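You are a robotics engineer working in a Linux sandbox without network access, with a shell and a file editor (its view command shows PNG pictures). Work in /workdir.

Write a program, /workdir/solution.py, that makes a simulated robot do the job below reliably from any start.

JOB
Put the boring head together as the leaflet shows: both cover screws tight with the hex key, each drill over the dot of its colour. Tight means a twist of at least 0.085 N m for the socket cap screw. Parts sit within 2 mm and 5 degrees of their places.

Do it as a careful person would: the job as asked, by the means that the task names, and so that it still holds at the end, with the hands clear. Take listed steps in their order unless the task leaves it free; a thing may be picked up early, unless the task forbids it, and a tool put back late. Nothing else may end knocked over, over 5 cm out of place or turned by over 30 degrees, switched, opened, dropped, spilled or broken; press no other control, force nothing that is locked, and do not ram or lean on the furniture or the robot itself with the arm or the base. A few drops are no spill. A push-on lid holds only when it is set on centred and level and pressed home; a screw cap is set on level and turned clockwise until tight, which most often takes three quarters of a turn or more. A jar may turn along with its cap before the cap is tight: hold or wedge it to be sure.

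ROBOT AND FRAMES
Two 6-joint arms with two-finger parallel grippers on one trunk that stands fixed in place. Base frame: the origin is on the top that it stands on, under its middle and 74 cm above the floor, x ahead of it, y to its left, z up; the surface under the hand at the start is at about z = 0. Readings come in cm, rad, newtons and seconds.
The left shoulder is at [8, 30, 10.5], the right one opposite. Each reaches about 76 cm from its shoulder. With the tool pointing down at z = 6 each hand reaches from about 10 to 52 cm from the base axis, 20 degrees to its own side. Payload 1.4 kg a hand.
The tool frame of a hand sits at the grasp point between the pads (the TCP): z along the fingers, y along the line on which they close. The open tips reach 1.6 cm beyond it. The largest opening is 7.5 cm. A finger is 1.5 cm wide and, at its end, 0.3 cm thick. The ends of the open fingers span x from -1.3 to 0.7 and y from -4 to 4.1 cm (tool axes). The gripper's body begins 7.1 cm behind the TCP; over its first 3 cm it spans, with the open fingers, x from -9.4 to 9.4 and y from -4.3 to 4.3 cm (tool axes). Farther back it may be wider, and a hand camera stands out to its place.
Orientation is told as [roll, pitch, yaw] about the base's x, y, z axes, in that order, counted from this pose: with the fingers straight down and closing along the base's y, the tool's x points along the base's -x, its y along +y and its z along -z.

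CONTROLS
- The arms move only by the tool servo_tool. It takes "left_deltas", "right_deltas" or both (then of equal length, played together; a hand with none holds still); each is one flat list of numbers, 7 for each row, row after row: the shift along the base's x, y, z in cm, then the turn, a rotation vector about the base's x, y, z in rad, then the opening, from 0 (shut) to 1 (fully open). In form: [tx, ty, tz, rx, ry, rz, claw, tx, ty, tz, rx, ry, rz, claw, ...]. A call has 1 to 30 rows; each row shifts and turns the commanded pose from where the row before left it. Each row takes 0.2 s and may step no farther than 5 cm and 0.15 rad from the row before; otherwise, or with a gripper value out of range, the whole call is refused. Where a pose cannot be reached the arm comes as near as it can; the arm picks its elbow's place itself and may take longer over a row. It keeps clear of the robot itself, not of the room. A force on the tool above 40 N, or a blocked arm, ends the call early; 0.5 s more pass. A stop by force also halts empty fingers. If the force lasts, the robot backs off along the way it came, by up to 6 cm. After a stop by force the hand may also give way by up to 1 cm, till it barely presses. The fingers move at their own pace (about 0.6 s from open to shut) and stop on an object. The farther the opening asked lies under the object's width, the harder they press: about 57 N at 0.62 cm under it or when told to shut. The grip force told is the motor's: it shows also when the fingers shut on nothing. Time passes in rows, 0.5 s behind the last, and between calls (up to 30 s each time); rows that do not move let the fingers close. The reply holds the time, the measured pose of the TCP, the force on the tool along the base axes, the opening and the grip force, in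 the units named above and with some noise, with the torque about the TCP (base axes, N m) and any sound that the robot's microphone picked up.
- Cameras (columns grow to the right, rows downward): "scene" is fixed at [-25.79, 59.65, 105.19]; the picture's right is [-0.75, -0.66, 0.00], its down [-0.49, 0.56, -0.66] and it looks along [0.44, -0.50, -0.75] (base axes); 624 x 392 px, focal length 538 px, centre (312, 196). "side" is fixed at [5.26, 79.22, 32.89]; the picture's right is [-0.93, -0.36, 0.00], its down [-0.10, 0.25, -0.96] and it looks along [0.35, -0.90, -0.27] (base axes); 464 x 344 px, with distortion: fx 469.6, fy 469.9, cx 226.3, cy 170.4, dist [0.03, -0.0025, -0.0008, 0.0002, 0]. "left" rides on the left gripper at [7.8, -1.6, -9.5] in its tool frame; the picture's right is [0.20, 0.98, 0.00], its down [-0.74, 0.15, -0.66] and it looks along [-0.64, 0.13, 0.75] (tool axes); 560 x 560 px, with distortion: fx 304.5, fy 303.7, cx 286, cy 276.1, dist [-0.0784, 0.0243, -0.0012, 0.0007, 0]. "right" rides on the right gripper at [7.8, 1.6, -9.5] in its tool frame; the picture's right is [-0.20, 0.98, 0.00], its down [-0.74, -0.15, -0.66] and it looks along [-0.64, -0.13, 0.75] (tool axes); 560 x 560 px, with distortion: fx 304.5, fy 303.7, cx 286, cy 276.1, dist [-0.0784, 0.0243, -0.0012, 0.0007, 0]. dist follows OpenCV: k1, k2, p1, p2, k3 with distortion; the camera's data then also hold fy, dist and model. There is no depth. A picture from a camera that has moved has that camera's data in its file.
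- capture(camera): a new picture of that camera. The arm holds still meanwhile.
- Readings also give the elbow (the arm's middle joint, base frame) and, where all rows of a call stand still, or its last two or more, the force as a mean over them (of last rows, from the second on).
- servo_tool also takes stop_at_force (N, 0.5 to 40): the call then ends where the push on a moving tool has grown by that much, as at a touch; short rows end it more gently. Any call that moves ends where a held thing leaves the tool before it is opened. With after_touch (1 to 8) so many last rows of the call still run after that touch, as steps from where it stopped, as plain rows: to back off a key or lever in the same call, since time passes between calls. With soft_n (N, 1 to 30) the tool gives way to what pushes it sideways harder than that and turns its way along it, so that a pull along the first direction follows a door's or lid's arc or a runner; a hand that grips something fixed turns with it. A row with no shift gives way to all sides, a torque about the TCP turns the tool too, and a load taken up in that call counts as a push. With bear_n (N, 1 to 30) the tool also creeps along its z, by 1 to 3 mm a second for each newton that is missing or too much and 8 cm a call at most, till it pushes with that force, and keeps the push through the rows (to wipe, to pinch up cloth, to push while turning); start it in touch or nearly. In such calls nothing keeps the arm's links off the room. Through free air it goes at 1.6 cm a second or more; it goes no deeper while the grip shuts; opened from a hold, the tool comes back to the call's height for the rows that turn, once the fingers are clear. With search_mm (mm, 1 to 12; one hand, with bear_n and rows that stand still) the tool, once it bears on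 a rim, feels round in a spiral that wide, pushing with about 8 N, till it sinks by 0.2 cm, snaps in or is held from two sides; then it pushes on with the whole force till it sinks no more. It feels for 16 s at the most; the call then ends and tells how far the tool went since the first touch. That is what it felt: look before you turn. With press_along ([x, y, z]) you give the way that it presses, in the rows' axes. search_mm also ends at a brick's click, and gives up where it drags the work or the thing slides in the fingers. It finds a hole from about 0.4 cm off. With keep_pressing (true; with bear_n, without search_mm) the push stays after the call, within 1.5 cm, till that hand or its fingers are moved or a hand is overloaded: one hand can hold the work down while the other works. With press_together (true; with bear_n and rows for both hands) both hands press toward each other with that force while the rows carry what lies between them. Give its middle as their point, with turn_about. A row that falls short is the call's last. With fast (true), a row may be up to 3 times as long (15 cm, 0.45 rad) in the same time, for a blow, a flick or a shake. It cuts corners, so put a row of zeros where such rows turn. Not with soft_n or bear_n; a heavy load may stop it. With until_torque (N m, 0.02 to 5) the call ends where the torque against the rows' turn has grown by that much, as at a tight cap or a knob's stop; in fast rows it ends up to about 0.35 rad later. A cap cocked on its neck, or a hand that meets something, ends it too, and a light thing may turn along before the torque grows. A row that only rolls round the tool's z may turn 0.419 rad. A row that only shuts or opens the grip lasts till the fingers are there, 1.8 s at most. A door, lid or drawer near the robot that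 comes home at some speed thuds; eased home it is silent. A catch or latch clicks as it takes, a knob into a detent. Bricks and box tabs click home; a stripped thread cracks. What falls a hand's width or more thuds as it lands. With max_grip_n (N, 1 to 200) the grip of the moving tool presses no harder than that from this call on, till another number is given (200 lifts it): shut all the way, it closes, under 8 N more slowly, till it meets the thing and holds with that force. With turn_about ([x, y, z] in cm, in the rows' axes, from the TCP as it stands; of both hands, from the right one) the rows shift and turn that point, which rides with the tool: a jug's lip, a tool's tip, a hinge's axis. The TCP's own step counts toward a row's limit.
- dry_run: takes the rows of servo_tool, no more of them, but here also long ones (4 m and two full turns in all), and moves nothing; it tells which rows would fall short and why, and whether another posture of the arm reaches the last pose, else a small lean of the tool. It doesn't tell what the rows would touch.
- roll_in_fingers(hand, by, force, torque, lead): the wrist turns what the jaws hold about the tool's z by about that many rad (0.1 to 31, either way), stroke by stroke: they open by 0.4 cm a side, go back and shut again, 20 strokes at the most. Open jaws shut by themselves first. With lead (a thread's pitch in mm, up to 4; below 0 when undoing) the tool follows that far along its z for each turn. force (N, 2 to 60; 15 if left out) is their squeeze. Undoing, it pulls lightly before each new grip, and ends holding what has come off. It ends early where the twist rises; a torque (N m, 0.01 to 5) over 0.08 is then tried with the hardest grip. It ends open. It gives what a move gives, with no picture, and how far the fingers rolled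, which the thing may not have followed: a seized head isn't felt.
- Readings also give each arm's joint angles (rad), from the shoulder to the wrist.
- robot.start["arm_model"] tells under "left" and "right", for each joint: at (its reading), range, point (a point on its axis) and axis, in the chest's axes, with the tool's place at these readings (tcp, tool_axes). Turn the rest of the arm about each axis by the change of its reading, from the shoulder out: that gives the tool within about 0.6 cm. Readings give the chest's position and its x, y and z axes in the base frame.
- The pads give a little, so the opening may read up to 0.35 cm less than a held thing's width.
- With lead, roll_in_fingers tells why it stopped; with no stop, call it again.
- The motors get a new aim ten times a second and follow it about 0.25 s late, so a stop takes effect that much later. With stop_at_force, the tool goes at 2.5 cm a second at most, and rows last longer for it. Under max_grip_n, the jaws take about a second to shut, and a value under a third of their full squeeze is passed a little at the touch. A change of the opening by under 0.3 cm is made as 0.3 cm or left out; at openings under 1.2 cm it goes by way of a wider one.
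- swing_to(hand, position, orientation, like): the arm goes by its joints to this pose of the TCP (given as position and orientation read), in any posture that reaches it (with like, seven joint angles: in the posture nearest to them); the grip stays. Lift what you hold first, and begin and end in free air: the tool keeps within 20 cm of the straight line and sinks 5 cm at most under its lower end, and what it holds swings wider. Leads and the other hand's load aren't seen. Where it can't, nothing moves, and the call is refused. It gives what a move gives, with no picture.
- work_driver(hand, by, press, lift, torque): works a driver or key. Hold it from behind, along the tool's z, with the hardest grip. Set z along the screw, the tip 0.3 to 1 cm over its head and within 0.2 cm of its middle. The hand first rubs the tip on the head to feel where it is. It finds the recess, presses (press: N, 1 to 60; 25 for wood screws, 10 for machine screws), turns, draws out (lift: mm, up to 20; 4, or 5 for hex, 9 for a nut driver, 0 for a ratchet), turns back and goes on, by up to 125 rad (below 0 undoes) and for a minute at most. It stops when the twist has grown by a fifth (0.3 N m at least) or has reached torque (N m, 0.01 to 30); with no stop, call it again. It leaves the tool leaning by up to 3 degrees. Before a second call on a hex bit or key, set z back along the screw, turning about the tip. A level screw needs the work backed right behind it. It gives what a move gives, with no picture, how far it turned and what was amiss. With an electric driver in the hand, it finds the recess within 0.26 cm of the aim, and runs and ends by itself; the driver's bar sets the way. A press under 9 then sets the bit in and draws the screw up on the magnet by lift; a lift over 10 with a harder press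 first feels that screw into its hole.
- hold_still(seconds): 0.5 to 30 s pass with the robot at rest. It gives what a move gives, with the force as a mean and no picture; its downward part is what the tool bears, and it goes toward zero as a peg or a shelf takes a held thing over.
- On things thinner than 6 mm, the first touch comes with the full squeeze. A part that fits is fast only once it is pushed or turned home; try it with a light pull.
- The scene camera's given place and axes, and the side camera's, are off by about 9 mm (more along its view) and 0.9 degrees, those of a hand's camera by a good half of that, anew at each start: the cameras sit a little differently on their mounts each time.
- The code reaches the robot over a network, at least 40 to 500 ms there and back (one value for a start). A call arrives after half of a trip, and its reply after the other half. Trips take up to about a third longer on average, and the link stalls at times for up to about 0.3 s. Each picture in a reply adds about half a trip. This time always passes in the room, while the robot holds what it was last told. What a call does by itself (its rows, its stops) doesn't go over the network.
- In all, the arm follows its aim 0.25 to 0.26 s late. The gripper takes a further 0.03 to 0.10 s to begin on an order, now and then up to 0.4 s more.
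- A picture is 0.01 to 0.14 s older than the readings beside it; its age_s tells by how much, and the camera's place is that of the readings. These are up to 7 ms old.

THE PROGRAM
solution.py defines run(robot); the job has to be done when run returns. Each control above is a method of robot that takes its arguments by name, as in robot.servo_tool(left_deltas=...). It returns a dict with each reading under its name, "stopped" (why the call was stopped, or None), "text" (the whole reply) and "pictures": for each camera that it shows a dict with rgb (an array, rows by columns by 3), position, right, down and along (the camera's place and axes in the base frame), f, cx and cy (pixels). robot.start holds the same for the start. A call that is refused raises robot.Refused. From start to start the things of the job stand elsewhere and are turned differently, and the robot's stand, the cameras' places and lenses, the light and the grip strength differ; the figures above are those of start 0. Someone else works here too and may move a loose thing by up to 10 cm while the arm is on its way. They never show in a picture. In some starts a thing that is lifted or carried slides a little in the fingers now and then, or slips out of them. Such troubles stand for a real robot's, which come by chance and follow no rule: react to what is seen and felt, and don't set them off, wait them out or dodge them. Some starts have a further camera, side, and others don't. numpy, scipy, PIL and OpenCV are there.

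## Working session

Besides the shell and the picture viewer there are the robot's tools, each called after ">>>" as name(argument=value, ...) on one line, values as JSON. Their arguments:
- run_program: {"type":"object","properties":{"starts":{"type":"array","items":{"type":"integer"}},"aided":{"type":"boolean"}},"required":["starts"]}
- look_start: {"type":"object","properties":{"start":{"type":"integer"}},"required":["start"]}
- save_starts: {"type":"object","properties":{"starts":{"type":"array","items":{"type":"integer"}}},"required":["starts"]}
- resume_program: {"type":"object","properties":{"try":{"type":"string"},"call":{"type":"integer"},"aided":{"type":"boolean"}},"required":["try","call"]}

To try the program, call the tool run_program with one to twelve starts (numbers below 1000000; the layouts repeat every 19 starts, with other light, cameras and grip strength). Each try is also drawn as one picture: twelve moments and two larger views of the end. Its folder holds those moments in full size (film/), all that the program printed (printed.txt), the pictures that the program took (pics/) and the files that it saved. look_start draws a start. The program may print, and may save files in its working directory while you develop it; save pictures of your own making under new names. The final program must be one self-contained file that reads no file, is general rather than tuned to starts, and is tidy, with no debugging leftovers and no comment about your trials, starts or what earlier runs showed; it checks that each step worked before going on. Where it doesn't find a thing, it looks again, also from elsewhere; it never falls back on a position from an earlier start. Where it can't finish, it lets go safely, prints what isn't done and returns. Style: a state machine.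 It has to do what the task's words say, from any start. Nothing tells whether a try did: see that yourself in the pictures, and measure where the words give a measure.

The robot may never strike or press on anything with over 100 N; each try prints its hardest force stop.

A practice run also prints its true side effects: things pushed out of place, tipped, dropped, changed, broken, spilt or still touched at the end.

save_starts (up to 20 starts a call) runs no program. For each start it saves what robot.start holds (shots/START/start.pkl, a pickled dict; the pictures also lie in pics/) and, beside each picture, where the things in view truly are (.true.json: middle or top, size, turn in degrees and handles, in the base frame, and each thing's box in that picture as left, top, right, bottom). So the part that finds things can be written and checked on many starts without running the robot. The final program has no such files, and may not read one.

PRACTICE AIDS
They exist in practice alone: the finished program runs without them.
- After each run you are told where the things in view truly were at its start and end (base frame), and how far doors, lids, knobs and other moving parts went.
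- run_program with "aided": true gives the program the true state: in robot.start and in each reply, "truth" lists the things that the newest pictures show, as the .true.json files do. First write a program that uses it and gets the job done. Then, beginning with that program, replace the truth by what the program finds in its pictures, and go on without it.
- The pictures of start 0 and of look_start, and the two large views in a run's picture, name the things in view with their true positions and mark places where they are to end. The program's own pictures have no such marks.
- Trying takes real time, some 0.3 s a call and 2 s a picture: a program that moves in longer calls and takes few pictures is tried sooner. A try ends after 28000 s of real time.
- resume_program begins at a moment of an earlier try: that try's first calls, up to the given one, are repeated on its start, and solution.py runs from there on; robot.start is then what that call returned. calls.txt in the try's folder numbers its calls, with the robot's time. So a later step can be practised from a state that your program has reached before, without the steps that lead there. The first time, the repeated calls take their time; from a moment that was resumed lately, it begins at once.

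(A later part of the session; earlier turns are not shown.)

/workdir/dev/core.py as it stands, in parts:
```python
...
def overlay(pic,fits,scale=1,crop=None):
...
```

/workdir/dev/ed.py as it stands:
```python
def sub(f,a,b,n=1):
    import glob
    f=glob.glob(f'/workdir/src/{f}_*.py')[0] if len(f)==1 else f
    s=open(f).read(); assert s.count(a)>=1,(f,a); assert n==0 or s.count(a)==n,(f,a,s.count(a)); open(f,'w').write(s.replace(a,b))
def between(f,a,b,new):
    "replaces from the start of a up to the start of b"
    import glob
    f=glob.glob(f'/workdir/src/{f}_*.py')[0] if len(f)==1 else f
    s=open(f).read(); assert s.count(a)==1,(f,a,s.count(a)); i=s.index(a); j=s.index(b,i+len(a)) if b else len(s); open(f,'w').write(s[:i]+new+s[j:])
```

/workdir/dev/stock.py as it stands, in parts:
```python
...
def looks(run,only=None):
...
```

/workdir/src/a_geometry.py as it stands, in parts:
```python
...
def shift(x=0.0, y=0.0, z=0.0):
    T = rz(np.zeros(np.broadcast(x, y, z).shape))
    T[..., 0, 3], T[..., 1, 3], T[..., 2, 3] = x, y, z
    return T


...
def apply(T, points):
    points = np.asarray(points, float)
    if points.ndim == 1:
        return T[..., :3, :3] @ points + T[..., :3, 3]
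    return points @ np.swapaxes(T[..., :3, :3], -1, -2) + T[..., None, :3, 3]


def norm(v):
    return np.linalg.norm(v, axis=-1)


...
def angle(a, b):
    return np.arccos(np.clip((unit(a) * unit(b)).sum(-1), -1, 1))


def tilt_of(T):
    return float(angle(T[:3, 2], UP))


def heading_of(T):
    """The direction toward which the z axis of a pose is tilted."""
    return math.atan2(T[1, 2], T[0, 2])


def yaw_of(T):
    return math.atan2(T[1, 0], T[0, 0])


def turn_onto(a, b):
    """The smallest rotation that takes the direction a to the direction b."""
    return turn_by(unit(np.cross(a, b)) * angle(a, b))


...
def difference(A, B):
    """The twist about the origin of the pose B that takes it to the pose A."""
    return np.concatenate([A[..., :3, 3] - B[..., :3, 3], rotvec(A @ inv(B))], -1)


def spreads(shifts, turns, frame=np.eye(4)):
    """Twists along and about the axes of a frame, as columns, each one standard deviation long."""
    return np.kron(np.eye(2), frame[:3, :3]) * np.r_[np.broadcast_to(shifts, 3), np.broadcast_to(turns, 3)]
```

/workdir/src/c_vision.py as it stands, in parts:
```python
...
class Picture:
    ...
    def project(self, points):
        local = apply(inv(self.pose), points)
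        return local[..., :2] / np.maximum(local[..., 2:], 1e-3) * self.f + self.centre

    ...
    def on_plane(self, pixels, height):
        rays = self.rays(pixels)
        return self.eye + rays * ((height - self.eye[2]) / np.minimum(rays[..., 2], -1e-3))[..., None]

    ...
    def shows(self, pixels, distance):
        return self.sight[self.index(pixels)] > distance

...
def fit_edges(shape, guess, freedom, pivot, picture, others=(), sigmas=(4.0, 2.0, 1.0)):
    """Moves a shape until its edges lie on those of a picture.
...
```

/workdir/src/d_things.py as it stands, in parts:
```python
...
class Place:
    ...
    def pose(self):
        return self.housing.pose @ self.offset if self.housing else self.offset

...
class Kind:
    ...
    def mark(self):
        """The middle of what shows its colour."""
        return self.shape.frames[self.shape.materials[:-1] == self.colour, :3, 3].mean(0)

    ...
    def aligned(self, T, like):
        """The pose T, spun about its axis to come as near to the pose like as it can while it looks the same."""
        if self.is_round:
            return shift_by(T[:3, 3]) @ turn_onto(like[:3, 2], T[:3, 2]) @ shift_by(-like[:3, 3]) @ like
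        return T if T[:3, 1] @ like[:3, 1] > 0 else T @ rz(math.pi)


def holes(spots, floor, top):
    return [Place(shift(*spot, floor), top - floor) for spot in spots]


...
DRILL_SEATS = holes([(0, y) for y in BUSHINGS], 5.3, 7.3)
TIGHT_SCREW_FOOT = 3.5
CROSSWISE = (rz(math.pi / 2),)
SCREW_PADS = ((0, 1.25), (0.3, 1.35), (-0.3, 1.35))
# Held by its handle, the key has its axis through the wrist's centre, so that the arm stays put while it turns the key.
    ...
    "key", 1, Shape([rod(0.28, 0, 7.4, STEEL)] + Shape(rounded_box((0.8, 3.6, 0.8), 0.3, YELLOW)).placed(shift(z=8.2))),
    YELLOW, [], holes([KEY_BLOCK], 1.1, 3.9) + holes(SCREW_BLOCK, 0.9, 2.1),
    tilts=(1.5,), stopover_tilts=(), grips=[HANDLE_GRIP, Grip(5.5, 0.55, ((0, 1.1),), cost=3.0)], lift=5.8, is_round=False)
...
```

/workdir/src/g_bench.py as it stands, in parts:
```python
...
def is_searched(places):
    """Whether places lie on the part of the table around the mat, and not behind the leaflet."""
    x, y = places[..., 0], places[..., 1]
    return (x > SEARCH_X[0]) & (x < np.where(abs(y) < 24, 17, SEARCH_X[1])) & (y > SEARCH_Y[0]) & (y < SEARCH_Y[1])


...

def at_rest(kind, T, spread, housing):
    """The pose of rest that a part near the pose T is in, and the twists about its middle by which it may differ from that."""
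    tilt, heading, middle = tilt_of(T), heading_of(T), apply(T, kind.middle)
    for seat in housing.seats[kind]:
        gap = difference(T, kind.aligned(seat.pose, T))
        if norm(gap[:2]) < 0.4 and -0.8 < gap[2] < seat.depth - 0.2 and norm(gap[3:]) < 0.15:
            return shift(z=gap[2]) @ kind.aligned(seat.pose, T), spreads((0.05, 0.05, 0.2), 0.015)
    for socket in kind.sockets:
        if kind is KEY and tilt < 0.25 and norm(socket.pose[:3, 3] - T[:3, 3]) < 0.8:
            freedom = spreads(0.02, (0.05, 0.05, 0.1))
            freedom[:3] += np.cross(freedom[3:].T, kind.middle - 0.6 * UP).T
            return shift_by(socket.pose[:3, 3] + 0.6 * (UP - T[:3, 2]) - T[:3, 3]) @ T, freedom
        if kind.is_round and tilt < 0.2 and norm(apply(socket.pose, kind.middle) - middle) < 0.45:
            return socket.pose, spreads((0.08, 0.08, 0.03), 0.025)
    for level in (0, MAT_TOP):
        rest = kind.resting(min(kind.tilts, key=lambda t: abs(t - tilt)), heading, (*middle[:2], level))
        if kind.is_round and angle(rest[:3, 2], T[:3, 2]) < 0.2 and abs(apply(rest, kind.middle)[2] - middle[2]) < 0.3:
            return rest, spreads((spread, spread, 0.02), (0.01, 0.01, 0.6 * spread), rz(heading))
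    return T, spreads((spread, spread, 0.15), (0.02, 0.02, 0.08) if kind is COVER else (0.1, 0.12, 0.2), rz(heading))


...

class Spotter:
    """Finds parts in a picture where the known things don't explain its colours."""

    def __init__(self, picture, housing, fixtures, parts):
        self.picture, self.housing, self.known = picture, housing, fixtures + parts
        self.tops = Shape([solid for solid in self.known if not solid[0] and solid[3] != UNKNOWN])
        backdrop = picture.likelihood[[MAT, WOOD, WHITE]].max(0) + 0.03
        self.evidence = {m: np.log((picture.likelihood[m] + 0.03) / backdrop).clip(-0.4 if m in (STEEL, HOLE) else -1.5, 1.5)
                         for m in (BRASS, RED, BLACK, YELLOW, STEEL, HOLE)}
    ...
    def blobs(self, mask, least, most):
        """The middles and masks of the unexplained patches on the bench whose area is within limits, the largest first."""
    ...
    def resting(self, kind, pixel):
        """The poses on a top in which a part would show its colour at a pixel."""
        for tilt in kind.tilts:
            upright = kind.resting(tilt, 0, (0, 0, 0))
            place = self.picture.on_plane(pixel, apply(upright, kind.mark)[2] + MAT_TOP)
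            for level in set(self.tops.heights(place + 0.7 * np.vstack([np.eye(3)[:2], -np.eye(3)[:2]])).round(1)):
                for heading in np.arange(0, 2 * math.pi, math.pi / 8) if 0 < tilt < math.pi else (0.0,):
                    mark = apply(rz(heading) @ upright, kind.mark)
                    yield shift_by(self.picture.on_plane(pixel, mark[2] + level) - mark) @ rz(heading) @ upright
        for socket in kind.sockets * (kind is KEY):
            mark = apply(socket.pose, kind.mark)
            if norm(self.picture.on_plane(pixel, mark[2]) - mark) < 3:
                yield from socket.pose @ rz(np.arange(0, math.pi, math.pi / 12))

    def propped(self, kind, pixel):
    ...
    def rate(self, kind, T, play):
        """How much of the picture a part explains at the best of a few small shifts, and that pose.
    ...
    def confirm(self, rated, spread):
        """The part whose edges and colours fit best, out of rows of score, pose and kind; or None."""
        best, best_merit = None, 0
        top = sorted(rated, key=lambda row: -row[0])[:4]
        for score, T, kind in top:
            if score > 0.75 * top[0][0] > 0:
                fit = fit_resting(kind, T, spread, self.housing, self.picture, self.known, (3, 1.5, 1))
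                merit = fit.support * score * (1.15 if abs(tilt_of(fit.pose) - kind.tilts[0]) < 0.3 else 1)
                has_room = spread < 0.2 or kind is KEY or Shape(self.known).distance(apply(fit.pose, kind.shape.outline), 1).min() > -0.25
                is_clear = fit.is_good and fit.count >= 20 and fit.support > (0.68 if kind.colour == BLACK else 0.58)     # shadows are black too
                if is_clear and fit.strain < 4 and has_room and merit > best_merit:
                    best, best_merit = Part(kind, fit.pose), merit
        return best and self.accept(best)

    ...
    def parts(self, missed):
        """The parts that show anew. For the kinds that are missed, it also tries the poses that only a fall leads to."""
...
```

```bash
cd /workdir/dev; cat e4.py harness.py stock.py ed.py lg.py core.py plan0.py
```

```text
from harness import *
from plan0 import desc, truth_parts
def rd(h):
    r=h.reply; return f"F{np.array(r[h.name+'_wrist_force'])} T{np.array(r[h.name+'_torque'])} w{h.width:.2f}"
def held(h): return ph(h.pose@h.held.pose)
def org(b):
    k=SHOULDERS['left']@inv(b.hands[0].calibration.shoulder); return (32.5 if k[0,3]<35 else 37.5, 5*round(k[1,3]/5))
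def truths(b):
    t=Dev.truth
    if not t: return []
    if isinstance(t,dict): t=t.get('things',t)
    return truth_parts([x for x in t if 'centre' in x and 'yaw' in x and 'tilt' in x],org(b))
def err(b,kind,T):
    m=apply(T,kind.middle); c=[p for p in truths(b) if p.kind is kind]
    if not c: return '(no truth)'
    p=min(c,key=lambda p:norm(p.middle-m))
    return f'(err {m-p.middle} true t{math.degrees(tilt_of(p.pose)):.0f})' if norm(p.middle-m)<2 else '(FALSE?)'
def pm(p): return f"{p.kind.name}{p.middle.round(1)}t{math.degrees(tilt_of(p.pose)):.0f}"+('*' if p.seat else '')
def hook(obj,name):
    def deco(f):
        o=getattr(obj,name); setattr(obj,name,lambda *a,**k: f(o,*a,**k))
    return deco
@hook(core,'find_held')
def _(o,b,h,p):
    old=h.held.pose; ok=o(b,h,p); f,g=Dev.all[-2:]; k=shift(z=h.grip.height)
    dbg('  held',ok,f'firm s{f.support:.2f} n{f.count} slid s{g.support:.2f}',dd(h.held.pose@k,old@k),held(h),err(b,h.held.kind,h.pose@h.held.pose)); return ok
@hook(Hand,'move_to')
def _(o,h,T,**k):
    o(h,T,**k)
    if k.get('touching') and h.held: dbg('    touch',(T@h.held.pose)[:3,3],held(h),rd(h))
@hook(Driver,'turn')
def _(o,d,*a,**k):
    s=o(d,*a,**k); dbg('    turned',bool(s),held(d.hand),f'top {d.top:.2f} c{d.centre} spin {d.spin:.2f}',rd(d.hand)) if k or a[1]<d.top else 0
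    return s
@hook(Bench,'take_stock')
def _(o,b,p,*a):
    old={q:q.seat for q in b.parts}; o(b,p,*a)
    s=''.join(f' +{pm(q)}{err(b,q.kind,q.pose)}' for q in b.parts if q not in old)+''.join(f' -{pm(q)}' for q in old if q not in b.parts)
    s+=''.join(f' ={pm(q)}{err(b,q.kind,q.pose)}' for q in old if q in b.parts and old[q] is not q.seat)
    if s or not p.trusted: dbg('  stock',s if p.trusted else 'untrusted')
@hook(Job,'begin')
def _(o,j,part,chain,drives=False):
    dbg('PLAN',j.step,'|',pm(part) if not j.bench.holder else 'held '+part.kind.name,desc(chain)); return o(j,part,chain,drives)
def watch(name):
    @hook(Job,name)
    def _(o,j):
        if name=='choose': os.makedirs(Dev.out+'/s',exist_ok=True); save(j,f'{Dev.out}/s/{Dev.n}.pkl')
        elif name not in ('stroke','bring','insert'): dbg(name.upper())
        try: return o(j)
        except Trouble as t: dbg('TROUBLE',name,t); raise
for _s in State:
    if _s is not State.DONE: watch(_s.name.lower())
def quick():
    @hook(Job,'stroke')
    def _(o,j):
        j.driver.screw.tight=True; j.hand.rise(1.5); return State.CHOOSE
def go(j,state=State.CHOOSE):
    j.locate=lambda: state; j.run()
def pack(parts): return [(p.kind.name,p.pose,None if p.seat is None else p.seat.housing.seats[p.kind].index(p.seat),p.tight) for p in parts]
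@hook(Bench,'look')
def _(o,b,h,**k):
    p=o(b,h,**k)
    with open(Dev.out+'/looks.pkl','ab') as f:
        pickle.dump(dict(n=Dev.n,npic=Dev.npic,hand=h.name,pose=p.pose,trusted=p.trusted,tint=p.tint,mount=h.calibration.mount,width=h.width,org=org(b),
            held=h.held and (h.held.kind.name,h.pose@h.held.pose),parts=pack(b.parts),truth=pack(truths(b)),fixtures=b.surroundings,housing=b.housing.pose),f)
    return p
@hook(Bench,'move_housing')
def _(o,b,T):
    t=[p for p in truths(b) if p.kind is COVER and abs(p.pose[0,3])<2]
    dbg('  housing',T[:2,3],f'{math.degrees(yaw_of(T)):.2f}',t and f'cover {t[0].pose[:2,3]}'); o(b,T)
@hook(core,'range_by_touch')
def _(o,b,h,z):
    old=h.pose@h.held.pose; o(b,h,z); dbg('  ranged',(h.pose@h.held.pose-old)[:3,3])
@hook(Job,'nudge')
def _(o,j):
    dbg('  push',pm(j.part),j.push.hand.name,ph(j.push.start),j.push.way,j.push.cost); return o(j)
def chaos(robot,p=0.25,kinds=KINDS,most=4):
    "lets go of held parts on their way, to practise what follows a fall"
    rnd=np.random.default_rng(int(robot.start['pictures']['scene']['rgb'].sum())); n=[0]
    @hook(Bench,'follow')
    def _(o,b,h,path):
        if h.held and h.held.kind in kinds and len(path)>4 and n[0]<most and rnd.random()<(p if h.held.kind is not COVER else 2*p):
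            n[0]+=1; h.drive(path[1:rnd.integers(3,len(path))]); dbg('CHAOS',h.held.kind.name,held(h))
            h.open_to(h.width+2); h.open_to(0); raise Trouble('chaos: still held')
        o(b,h,path)
import core, traceback
from core import *
class Dev:
    truth=None; limit=2400; org=None; all=[]; n=0; npic=0; pic=None; fits=[]; out='.'; t=0; draw=True; verbose=True; file=sys.stdout
class Recorder:
    def __init__(s,robot):
        s._r=robot; s.start=robot.start; s.Refused=robot.Refused; s._f=open('calls.pkl','wb'); s._dump('start',{},robot.start)
    def _dump(s,name,kw,r):
        r=dict(r); r['pictures']={k:{**v,'rgb':cv2.imencode('.png',v['rgb'])[1]} for k,v in (r.get('pictures') or {}).items()}
        pickle.dump((name,kw,r),s._f); s._f.flush()
    def __getattr__(s,name):
        def call(**kw):
            r=getattr(s._r,name)(**kw); s._dump(name,kw,r); after(name,kw,r); return r
        return call
def after(name,kw,r):
    Dev.n+=1; Dev.t=r.get('time_s',Dev.t)
    if Dev.t>Dev.limit: raise End('time limit')
    if name=='capture': Dev.truth=r.get('truth')
    ex=[l for l in r.get('text','').split('\n') if ('reach' in l or 'short' in l or 'would meet' in l or 'sound' in l)]
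    if ex or r.get('stopped'): dbg(f'  !! {name}',r.get('stopped'),[e[:200] for e in ex])
def dbg(*a):
    if Dev.verbose: print(f'#{Dev.n} p{Dev.npic} {Dev.t:.0f}s',*a,flush=True,file=Dev.file)
def records(run):
    f=open(glob.glob(f'/workdir/runs/{run}*/calls.pkl')[0],'rb')
    while True:
        try: name,kw,r=pickle.load(f)
        except EOFError: return
        for v in r['pictures'].values(): v['rgb']=cv2.imdecode(v['rgb'],1)
        yield name,kw,r
class End(BaseException): pass
class Replayer:
    class Refused(Exception): pass
    def __init__(s,run,skip=0):
        s._g=records(run); s.start=next(s._g)[2]
        for _ in range(skip): next(s._g)
    def __getattr__(s,name):
        def call(**kw):
            try: n,k,r=next(s._g)
            except StopIteration: raise End('log ends')
            if n!=name: raise End(f'diverged at {Dev.n}: {n} recorded, {name} called')
            after(name,kw,r); return r
        return call
def flush():
    if Dev.pic is not None and Dev.draw:
        os.makedirs(Dev.out+'/ov',exist_ok=True); cv2.imwrite(f'{Dev.out}/ov/{Dev.npic:03d}.jpg',overlay(Dev.pic,Dev.fits,2,(20,20,600,430)),[cv2.IMWRITE_JPEG_QUALITY,88])
    Dev.pic=None; Dev.fits=[]
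_fe=core.fit_edges
_em=EdgeMatches.__init__
def em(s,*a): _em(s,*a); Dev.em=s
EdgeMatches.__init__=em
def fe(shape,*a,**k):
    f=_fe(shape,*a,**k); f.matches=[Dev.em] if f.count else []
    if Dev.draw and shape is not BOARD and shape is not HOUSING: mark(f); Dev.fits.append(f)
    f.shape=shape; Dev.last=f; Dev.all=Dev.all[-5:]+[f]; return f
core.fit_edges=fit_edges=fe
_cap=Hand.capture
def cap(self):
    flush(); Dev.npic+=1; Dev.pic=_cap(self); return Dev.pic
Hand.capture=cap
_learn=Calibration.learn
def learn(self,q,ways,camera,cov):
    T=self.tool(q,ways); Dev.innov=dd(camera@inv(self.mount),T)+f' s{Dev.last.support:.2f} n{Dev.last.count}'; _learn(self,q,ways,camera,cov)
Calibration.learn=learn
_look=Bench.look
def look(self,hand,*a,**k):
    Dev.innov=None; p=_look(self,hand,*a,**k)
    if Dev.verbose>1 or Dev.innov is None: dbg('look',hand.name,Dev.innov or f'no kit fit s{Dev.last.support:.2f} n{Dev.last.count}')
    return p
Bench.look=look
def _ids():
    d={}
    for k in KINDS:
        d[k.name]=k
        for n in ('seats','sockets','grips'):
            for i,o in enumerate(getattr(k,n)): d[f'{k.name}.{n}.{i}']=o
    return d
def save(obj,name):
    ids={id(o):k for k,o in _ids().items()}
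    class P(pickle.Pickler):
        def persistent_id(s,o):
            if isinstance(o,(Recorder,Replayer)): return 'robot'
            if id(o) in ids: return ids[id(o)]
            if isinstance(o,Fit): return 'none'
        def reducer_override(s,o):
            if isinstance(o,Picture): return (object.__new__,(Picture,),{k:(v.astype(np.float16) if k=='sight' else v) for k,v in o.__dict__.items() if k not in ('rgb','likelihood')})
            return NotImplemented
    import gzip
    with gzip.open(name,'wb',1) as f: P(f).dump((obj,Dev.n,Dev.npic))
def load(name,robot):
    import gzip
    ids=_ids()
    class U(pickle.Unpickler):
        def persistent_load(s,i): return robot if i=='robot' else None if i=='none' else ids[i]
    obj,Dev.n,Dev.npic=U(gzip.open(glob.glob(name)[0],'rb')).load(); return obj
def launch(robot,main):
    t=time.time(); Dev.file=open('log.txt','w'); dbg(time.strftime('%X'))
    try: main(Recorder(robot))
    except End as e: print(e)
    except Exception: traceback.print_exc(file=sys.stdout)
    flush(); import resource; print(f'real {time.time()-t:.0f}s cpu {time.process_time():.0f}s calls {Dev.n} pics {Dev.npic} mem {resource.getrusage(0).ru_maxrss//1024}')
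def replay(run,main,skip=0):
    Dev.out='/workdir/v'
    try: main(Replayer(run,skip))
    except End as e: print(e)
    flush()
def resume(name,robot):
    b=load('/workdir/runs/'+name,robot); bench=b.bench
    if 'left_position' in robot.start:
        for h in bench.hands:
            old=h.joints; h.note(robot.start)
            if abs(h.joints-old).max()>0.003: h.aim=h.joints
    return b
from e4 import *
Dev.draw=False; Dev.verbose=0
KN={k.name:k for k in KINDS}
def unpack(l,H): return [Part(KN[n],T,seat=None if i is None else H.seats[KN[n]][i],tight=t) for n,T,i,t in l]
def looks(run,only=None):
    f=open((glob.glob(f'/workdir/runs/{run}*/looks.pkl')+glob.glob(f'/workdir/v/{run}*/looks.pkl'))[0],'rb'); L={}
    while True:
        try: d=pickle.load(f); L[d['n']]=d
        except EOFError: break
    first=min(L)
    for i,(name,kw,r) in enumerate(records(run)):
        if i>max(L): return
        if i in L and name=='capture' and (only is None or L[i]['npic'] in only):
            d=L[i]; p=Picture(r['pictures'][d['hand']],d['tint']); p.pose=d['mount']; hide_behind_gripper(p,d['width']); p.pose=d['pose']; p.trusted=d['trusted']
            H=Housing(); H.pose=d.get('housing',np.eye(4)); d['H']=H; d['around']=d['fixtures']; d['parts']=unpack(d['parts'],H); d['truth']=unpack(d['truth'],H); d['fixtures']=BOARD.solids+H.solids+d['fixtures']
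            if d['held']: d['fixtures']=d['fixtures']+KN[d['held'][0]].shape.placed(d['held'][1])
            yield p,d
if __name__=='__main__':
  rows=[]; rnd=np.random.default_rng(0)
  for run in sys.argv[2:]:
    for p,d in looks(run):
        if d['held'] or not p.trusted: continue
        for q in d['parts']:
            if q.kind is COVER and q.seat: continue
            real=any(t.kind is q.kind and norm(t.middle-q.middle)<1.0 for t in d['truth']) or q.kind is KEY
            oth=d['fixtures']+[s for o in d['parts'] if o is not q for s in o.solids]
            dist=norm(q.middle-p.eye)
            if dist>45: continue
            f=fit_resting(q.kind,q.pose,0.4,d['H'],p,oth,(4,2,1))
            if f.count>=10: rows.append((q.kind.name,'seat' if q.seat else 'real' if real else 'false',f.count,f.support,dist,run,d['npic']))
            if not q.seat and real and f.count>=10:
                a=rnd.uniform(0,6.28); f=fit_resting(q.kind,shift(4*math.cos(a),4*math.sin(a))@q.pose,0.4,d['H'],p,oth,(4,2,1))
                if f.count>=10: rows.append((q.kind.name,'null',f.count,f.support,dist,run,d['npic']))
  pickle.dump(rows,open(sys.argv[1],'wb'))
def sub(f,a,b,n=1):
    import glob
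    f=glob.glob(f'/workdir/src/{f}_*.py')[0] if len(f)==1 else f
    s=open(f).read(); assert s.count(a)>=1,(f,a); assert n==0 or s.count(a)==n,(f,a,s.count(a)); open(f,'w').write(s.replace(a,b))
def between(f,a,b,new):
    "replaces from the start of a up to the start of b"
    import glob
    f=glob.glob(f'/workdir/src/{f}_*.py')[0] if len(f)==1 else f
    s=open(f).read(); assert s.count(a)==1,(f,a,s.count(a)); i=s.index(a); j=s.index(b,i+len(a)) if b else len(s); open(f,'w').write(s[:i]+new+s[j:])
import sys,glob,re
f=glob.glob(f'/workdir/runs/{sys.argv[1]}*/log.txt')[0]; lo=int(sys.argv[2]) if len(sys.argv)>2 else 0; hi=int(sys.argv[3]) if len(sys.argv)>3 else 1e9
lvl=int(sys.argv[4]) if len(sys.argv)>4 else 0; W=int(sys.argv[5]) if len(sys.argv)>5 else 170
skip=[r'touch \[|  held|turned|ranged|SEARCH$|TAKE$|RELEASE$|RECOVER$|stock  =[^+]*$|housing',r'touch \[|SEARCH$|TAKE$','xxxx'][lvl]
for l in open(f):
    n=int(l[1:l.index(' ')])
    if lo<=n<=hi and not re.search(skip,l):
        l=l.rstrip().replace(' into its place at y =','').replace(' cm in the head','').replace('put the ','').replace('; the commanded pose is now the measured one','')
        if lvl==0: l=re.sub(r'\(err[^)]*\)','',l)
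        print(re.sub(' +',' ',l)[:W])
import glob,pickle,sys,os,time
for _f in sorted(glob.glob('/workdir/src/[a-y]_*.py')):
    exec(compile(open(_f).read(),_f,'exec'),globals())
np.set_printoptions(precision=2,suppress=True,linewidth=170)
cv2.setNumThreads(1)
from mont import mont
ORIG={0:(37.5,-5),3:(32.5,5),18:(32.5,5),4:(32.5,-10),5:(37.5,0),7:(32.5,-5),9:(37.5,10),10:(32.5,10),13:(32.5,10),15:(32.5,10),16:(37.5,-5)}
def overlay(pic,fits,scale=1,crop=None):
    im=cv2.resize((255*(pic.rgb[:,:,::-1]/255)**0.75).astype(np.uint8),None,fx=scale,fy=scale,interpolation=cv2.INTER_CUBIC)
    for fit in fits:
        if not hasattr(fit,'marks'): mark(fit)
        for p,px,s in fit.marks:
            if p!=id(pic): continue
            for q,w in zip(px,s):
                c=tuple(np.rint((q+0.5)*scale-0.5).astype(int)); cv2.circle(im,c,0 if scale<3 else 1,(0,255,0) if w>0.4 else (0,0,255),-1)
    if crop is not None: x0,y0,x1,y1=[int(max(0,c)*scale) for c in crop]; im=im[y0:y1,x0:x1]
    return im
def mark(fit): fit.marks=[(id(m.picture),m.picture.project(apply(fit.pose,m.points)),m.found(fit.pose)) for m in fit.matches]
def ph(T):
    "place, tilt, heading"
    return f"[{T[0,3]:.2f} {T[1,3]:.2f} {T[2,3]:.2f}] t{math.degrees(angle(T[:3,2],UP)):.1f} h{math.degrees(math.atan2(T[1,2],T[0,2])):.0f}"
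def dd(A,B):
    d=difference(A,B); return f"{d[:3]} {np.degrees(d[3:]).round(1)}"
from harness import *
import json
NAMES={'geared spindle':SPINDLE,'socket cap screw':SCREW,'red dowel drill':RED_DRILL,'black dowel drill':BLACK_DRILL,'brass index pin':PIN,'yellow t-handle hex key':KEY,'gear cover plate':COVER}
def truth_parts(things,org):
    out=[]
    for t in things:
        k=NAMES.get(t['name'])
        if k is None: continue
        c=np.array(t['centre'])-(*org,0)
        if k is COVER: T=shift(*c)@rz(math.radians(t['yaw']+90))@shift(z=-0.4)
        elif k is KEY: T=shift(*c)@rz(math.radians(t['yaw']+90))@shift(z=-4.5)
        else: T=shift(*c)@rz(math.radians(t['yaw']))@ry(math.radians(t['tilt']))@shift(z=-k.length/2)
        out.append(Part(k,T))
    return out
def layout(n):
    s=pickle.load(open(f'/workdir/shots/{n}/start.pkl','rb'))
    class R: start=s
    org=ORIG.get(n%19,(37.5,5)); b=Bench(R,shift(*org)); b.surveyed=True; things={}
    for f in glob.glob(f'/workdir/shots/{n}/pics/*.true.json'):
        for t in json.load(open(f))['things']: things[(t['name'],tuple(t['centre']))]=t
    b.parts=truth_parts(things.values(),org)
    if not any(p.kind is KEY for p in b.parts): b.parts.append(Part(KEY,KEY.sockets[0].pose))
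    for p in b.parts:
        if p.kind is SCREW and tilt_of(p.pose)>1: p.pose=SCREW.resting(1.428,heading_of(p.pose),(*p.middle[:2],BOARD.heights(p.middle[None])[0]))
    return b
def desc(chain):
    if cost_of(chain)==math.inf: return 'NONE'
    return ' > '.join(f"{c.hand.name[0]} g{c.grip.height} lean{math.degrees(math.atan2(c.hold[0,2],-c.hold[2,2])):.0f} c{c.cost-CARRY_COST:.1f} @{ph(c.put.pose)}" for c in chain)
if __name__=='__main__':
  for n in map(int,sys.argv[1:]):
    b=layout(n); print('LAYOUT',n,ORIG.get(n,(37.5,5)),[k.name for k in KINDS if b.lacks(k)]); t=time.time()
    b.redness=np.array([1,-1,1,-1,1,-1.]); j=Job(None); j.bench=b; j.looks=100
    def begin(part,chain,drives=False,o=j.begin):
        if len(chain)>1 or cost_of(chain)>CARRY_COST+2 or part.kind is not j.step.kind or part.kind is KEY: print('  ',f'{time.time()-t:.0f}s',j.step.kind.name,':',part.kind.name,ph(part.pose),desc(chain))
        return o(part,chain,drives)
    j.begin=begin
    for it in range(60):
        s=j.choose()
        if s in (State.SEARCH,State.GIVE_UP):
            print('   STUCK',j.step,[ph(p.pose) for p in b.loose(j.step.kind)])
            if j.step.kind is KEY: break
            c=b.loose(j.step.kind)
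            if c: b.parts.remove(c[0])
            p=Part(j.step.kind,j.step.place.pose); p.update(p.pose,10,b.housing); b.parts.append(p); continue
        if s in (State.FINISH,State.DUMP,State.INSPECT,State.NUDGE): print('  ',s); break
        h=j.hand
        if s is State.TAKE: b.parts.remove(j.part); h.held=Part(j.part.kind,j.carry.hold); h.grip=j.carry.grip
        if j.when_held is State.APPROACH: b.seated(j.step.place).tight=True; continue
        p=Part(h.held.kind,j.carry.put.pose); p.update(p.pose,10,b.housing); b.parts.append(p); h.held=None
    print(f'  {time.time()-t:.0f}s')
```

```bash
cd /workdir/dev; cp -r ../src ../old/src_031; cat > /tmp/p1.py <<'EOF'
from ed import *
sub('d','holes([KEY_BLOCK], 1.1, 3.9) + holes(SCREW_BLOCK, 0.9, 2.1)','holes([KEY_BLOCK], 1.1, 3.9) + holes(SCREW_BLOCK, 1.2, 2.1)')
between('g','def at_rest(','class Spotter:','''def leaning(socket, axis):
    """The pose of the key as it stands loosely in a socket, along an axis."""
    return socket.pose @ shift(z=socket.depth / 2) @ turn_onto(UP, axis) @ shift(z=-socket.depth / 2)


def at_rest(kind, T, spread, housing):
    """The poses of rest that a part near the pose T may be in, the nearest first, and the twists about its middle by which it may differ from them."""
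    tilt, heading, middle = tilt_of(T), heading_of(T), apply(T, kind.middle)
    for seat in housing.seats[kind]:
        gap = difference(T, kind.aligned(seat.pose, T))
        if norm(gap[:2]) < 0.4 and -0.8 < gap[2] < seat.depth - 0.2 and norm(gap[3:]) < 0.15:
            return [shift(z=gap[2]) @ kind.aligned(seat.pose, T)], spreads((0.05, 0.05, 0.2), 0.015)
    for socket in kind.sockets:
        if kind is KEY and tilt < 0.45 and norm(socket.pose[:3, 3] - T[:3, 3]) < 1.0:
            freedom = spreads(0.02, (0.05, 0.05, 0.15))
            freedom[:3] += np.cross(freedom[3:].T, kind.middle - UP * socket.depth / 2).T
            axes = [T[:3, 2], UP, *(rz(np.arange(0, 2 * math.pi, math.pi / 4)) @ ry(KEY_PLAY / socket.depth))[:, :3, 2]]
            return [leaning(socket, axis) @ rz(yaw_of(turn_onto(T[:3, 2], UP) @ T)) for axis in axes], freedom
        if kind.is_round and tilt < 0.2 and norm(apply(socket.pose, kind.middle) - middle) < 0.45:
            return [socket.pose], spreads((0.08, 0.08, 0.03), 0.025)
    for level in (0, MAT_TOP):
        rest = kind.resting(min(kind.tilts, key=lambda t: abs(t - tilt)), heading, (*middle[:2], level))
        if kind.is_round and angle(rest[:3, 2], T[:3, 2]) < 0.2 and abs(apply(rest, kind.middle)[2] - middle[2]) < 0.3:
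            return [rest], spreads((spread, spread, 0.02), (0.01, 0.01, 0.6 * spread), rz(heading))
    return [T], spreads((spread, spread, 0.15), (0.02, 0.02, 0.08) if kind is COVER else (0.1, 0.12, 0.2), rz(heading))


def fit_resting(kind, T, spread, housing, picture, others, sigmas):
    (guesses, freedom), fits = at_rest(kind, T, spread, housing), []
    for guess in guesses:
        fits.append(fit_edges(kind.shape, guess, freedom, apply(guess, kind.middle), picture, others, sigmas))
        if fits[0].support > 0.75 or fits[0].count < 12:
            break
    return max(fits, key=lambda fit: fit.found * fit.support)


''')
sub('g','''            mark = apply(socket.pose, kind.mark)
            if norm(self.picture.on_plane(pixel, mark[2]) - mark) < 3:
                yield from socket.pose @ rz(np.arange(0, math.pi, math.pi / 12))
''','''            axis = self.picture.on_plane(pixel, apply(socket.pose, kind.mark)[2]) - socket.pose[:3, 3]
            if angle(axis, UP) < 0.45:
                yield from np.array([[socket.pose], [leaning(socket, axis)]]).__matmul__(rz(np.arange(0, math.pi, math.pi / 12))).reshape(-1, 4, 4)
'''.replace('''                yield from np.array([[socket.pose], [leaning(socket, axis)]]).__matmul__(rz(np.arange(0, math.pi, math.pi / 12))).reshape(-1, 4, 4)
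''','''                for T in (socket.pose, leaning(socket, axis)):
                    yield from T @ rz(np.arange(0, math.pi, math.pi / 12))
'''))
sub('g','''                if is_clear and fit.strain < 4 and has_room and merit > best_merit:''','''                if is_clear and fit.strain < 4 and has_room and is_searched(apply(fit.pose, kind.middle)) and merit > best_merit:''')
sub('d','''TIGHT_SCREW_FOOT = 3.5
''','''TIGHT_SCREW_FOOT = 3.5
KEY_PLAY = 0.22     # in a socket: it makes the key lean in a shallow one
''')
EOF
PYTHONPATH=$PYTHONPATH:. python /tmp/p1.py
cat > /tmp/a.py <<'EOF'
from stock import *
for run,only in (('030_start59',range(108,116)),('030_start58',range(123,131)),('030_start56',None),('030_start57',None)):
    print(run)
    for p,d in looks(run,only):
        if d['held'] or not p.trusted: continue
        ks=[q for q in d['parts'] if q.kind is KEY]
        t=[q for q in d['truth'] if q.kind is KEY]
        if only is None and not (t and abs(t[0].pose[0,3]+10)<3): continue
        oth=d['fixtures']+[s for o in d['parts'] if o.kind is not KEY for s in o.solids]
        s=f"p{d['npic']} {d['hand']} true mid {t and t[0].middle} "
        for q in ks:
            t0=time.time(); f=fit_resting(KEY,q.pose,0.4,d['H'],p,oth,(4,2,1))
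            s+=f"| was {ph(q.pose)} fit {ph(f.pose)} y{math.degrees(yaw_of(f.pose)):.0f} s{f.support:.2f} n{f.count} mid {apply(f.pose,KEY.middle)} {time.time()-t0:.2f}s"
        fs=Spotter(p,d['H'],d['fixtures'],[s for o in d['parts'] if o.kind is not KEY for s in o.solids]).parts([])
        s+=' || spotted '+' '.join(f'{ph(q.pose)} y{math.degrees(yaw_of(q.pose)):.0f}' for q in fs if q.kind is KEY)
        print(s)
EOF
PYTHONPATH=$PYTHONPATH:. python /tmp/a.py | cut -c1-260 | head -50
```

```text
030_start59
p110 right true mid [] | was [-10.02 1.08 1.22] t0.2 h-89 fit [-9.98 0.90 1.19] t13.6 h91 y-180 s0.77 n393 mid [-9.99  1.96  5.57] 0.34s || spotted [-9.98 0.90 1.19] t13.6 h91 y0
p111 left true mid [] | was [-10.02 1.08 1.22] t0.2 h-89 fit [-9.99 0.90 1.17] t13.5 h91 y-180 s0.79 n227 mid [-10.     1.95   5.55] 0.32s || spotted [-9.99 0.90 1.20] t13.6 h91 y0
p112 left true mid [-10.    2.    5.6] | was [-10.00 0.96 0.91] t4.3 h87 fit [-10.00 0.88 1.18] t13.8 h90 y-180 s0.65 n222 mid [-10.     1.96   5.55] 0.24s || spotted 
030_start58
p125 right true mid [] | was [-10.03 1.01 1.15] t0.4 h-109 fit [-10.01 0.89 1.19] t13.6 h92 y-180 s0.81 n311 mid [-10.05   1.95   5.57] 0.31s || spotted [-10.01 0.89 1.19] t13.6 h92 y0
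p126 left true mid [-10.    2.    5.6] | was [-10.03 1.01 1.15] t0.4 h-109 fit [-9.99 0.90 1.18] t13.6 h93 y-180 s0.79 n228 mid [-10.04   1.95   5.56] 0.31s || spotted [-9.99 0.88 1.13] t13.7 h93 y0
p127 left true mid [-10.    2.    5.6] | was [-10.00 0.97 0.91] t3.7 h94 fit [-10.03 0.88 1.18] t13.7 h91 y-180 s0.70 n223 mid [-10.05   1.94   5.55] 0.23s || spotted 
030_start56
030_start57
p111 left true mid [-10.    6.5   5.6] | was [-9.94 5.50 1.09] t0.5 h-128 fit [-9.98 5.41 1.16] t13.3 h91 y180 s0.71 n244 mid [-10.01   6.44   5.54] 0.34s || spotted [-9.98 5.41 1.16] t13.3 h91 y-0
p112 left true mid [-10.    6.5   5.6] | was [-9.99 5.47 0.90] t2.4 h89 fit [-9.99 5.38 1.15] t13.4 h91 y-180 s0.71 n149 mid [-10.     6.42   5.53] 0.25s || spotted 
p113 left true mid [-10.    6.5   5.6]  || spotted 
p115 left true mid [-10.    6.5   5.6]  || spotted 
p118 left true mid [-10.    6.5   5.6]  || spotted 
p120 right true mid [-10.    6.5   5.6]  || spotted [-9.99 5.39 1.20] t13.5 h91 y0
p149 right true mid [-10.    6.5   5.6]  || spotted [-9.99 5.39 1.20] t13.5 h91 y0
p150 left true mid [-10.    6.5   5.6]  || spotted 
p166 right true mid [-10.    6.5   5.6]  || spotted [-9.99 5.39 1.20] t13.5 h91 y0
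p177 left true mid [-10.    6.5   5.6]  || spotted 
p178 left true mid [-10.    6.5   5.6]  || spotted [-10.01 5.39 1.18] t13.3 h91 y-1
p180 left true mid [-10.    6.5   5.6]  || spotted 
p201 left true mid [-10.    6.5   5.6]  || spotted 
```

```bash
cd /workdir/dev; cat > /tmp/a.py <<'EOF'
from stock import *
ims=[]
for p,d in looks('030_start57',(113,115,118,150,177,180)):
    sp=Spotter(p,d['H'],d['fixtures'],[s for o in d['parts'] if o.kind is not KEY for s in o.solids])
    T=leaning(KEY.sockets[2],np.array([0,0.24,1]))
    bl=sp.blobs((sp.evidence[YELLOW] > 0.9) & (p.likelihood[YELLOW] > 0.15), 0.25, 30)
    f=fit_resting(KEY,T,0.25,d['H'],p,sp.known,(3,1.5,1))
    print(d['npic'],[b[0] for b in bl],sp.rate(KEY,T,0.6)[0],f.support,f.count,f.strain,p.shows(p.project(apply(T,KEY.shape.outline)),FAR/2).mean())
    ims.append(overlay(p,[f],1,(30,30,590,450)))
cv2.imwrite('/workdir/v/k.png',np.vstack([np.hstack(ims[:3]),np.hstack(ims[3:])]))
EOF
PYTHONPATH=$PYTHONPATH:. python /tmp/a.py
```

```text
113 [array([313.45, 293.49])] 0.0 0.7147459169246809 150 2.699871104389882 0.5185185185185185
115 [array([101.62, 150.6 ])] 1868.4782193238636 0.7149985854851244 313 0.9892059038162223 1.0
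118 [] 0.0 0.0 0 0.0 0.0
150 [] 0.0 0.0 0 0.0 0.0
177 [] 0.0 0.0 0 0.0 0.018518518518518517
180 [] 0.0 0.0 0 0.0 0.0
```

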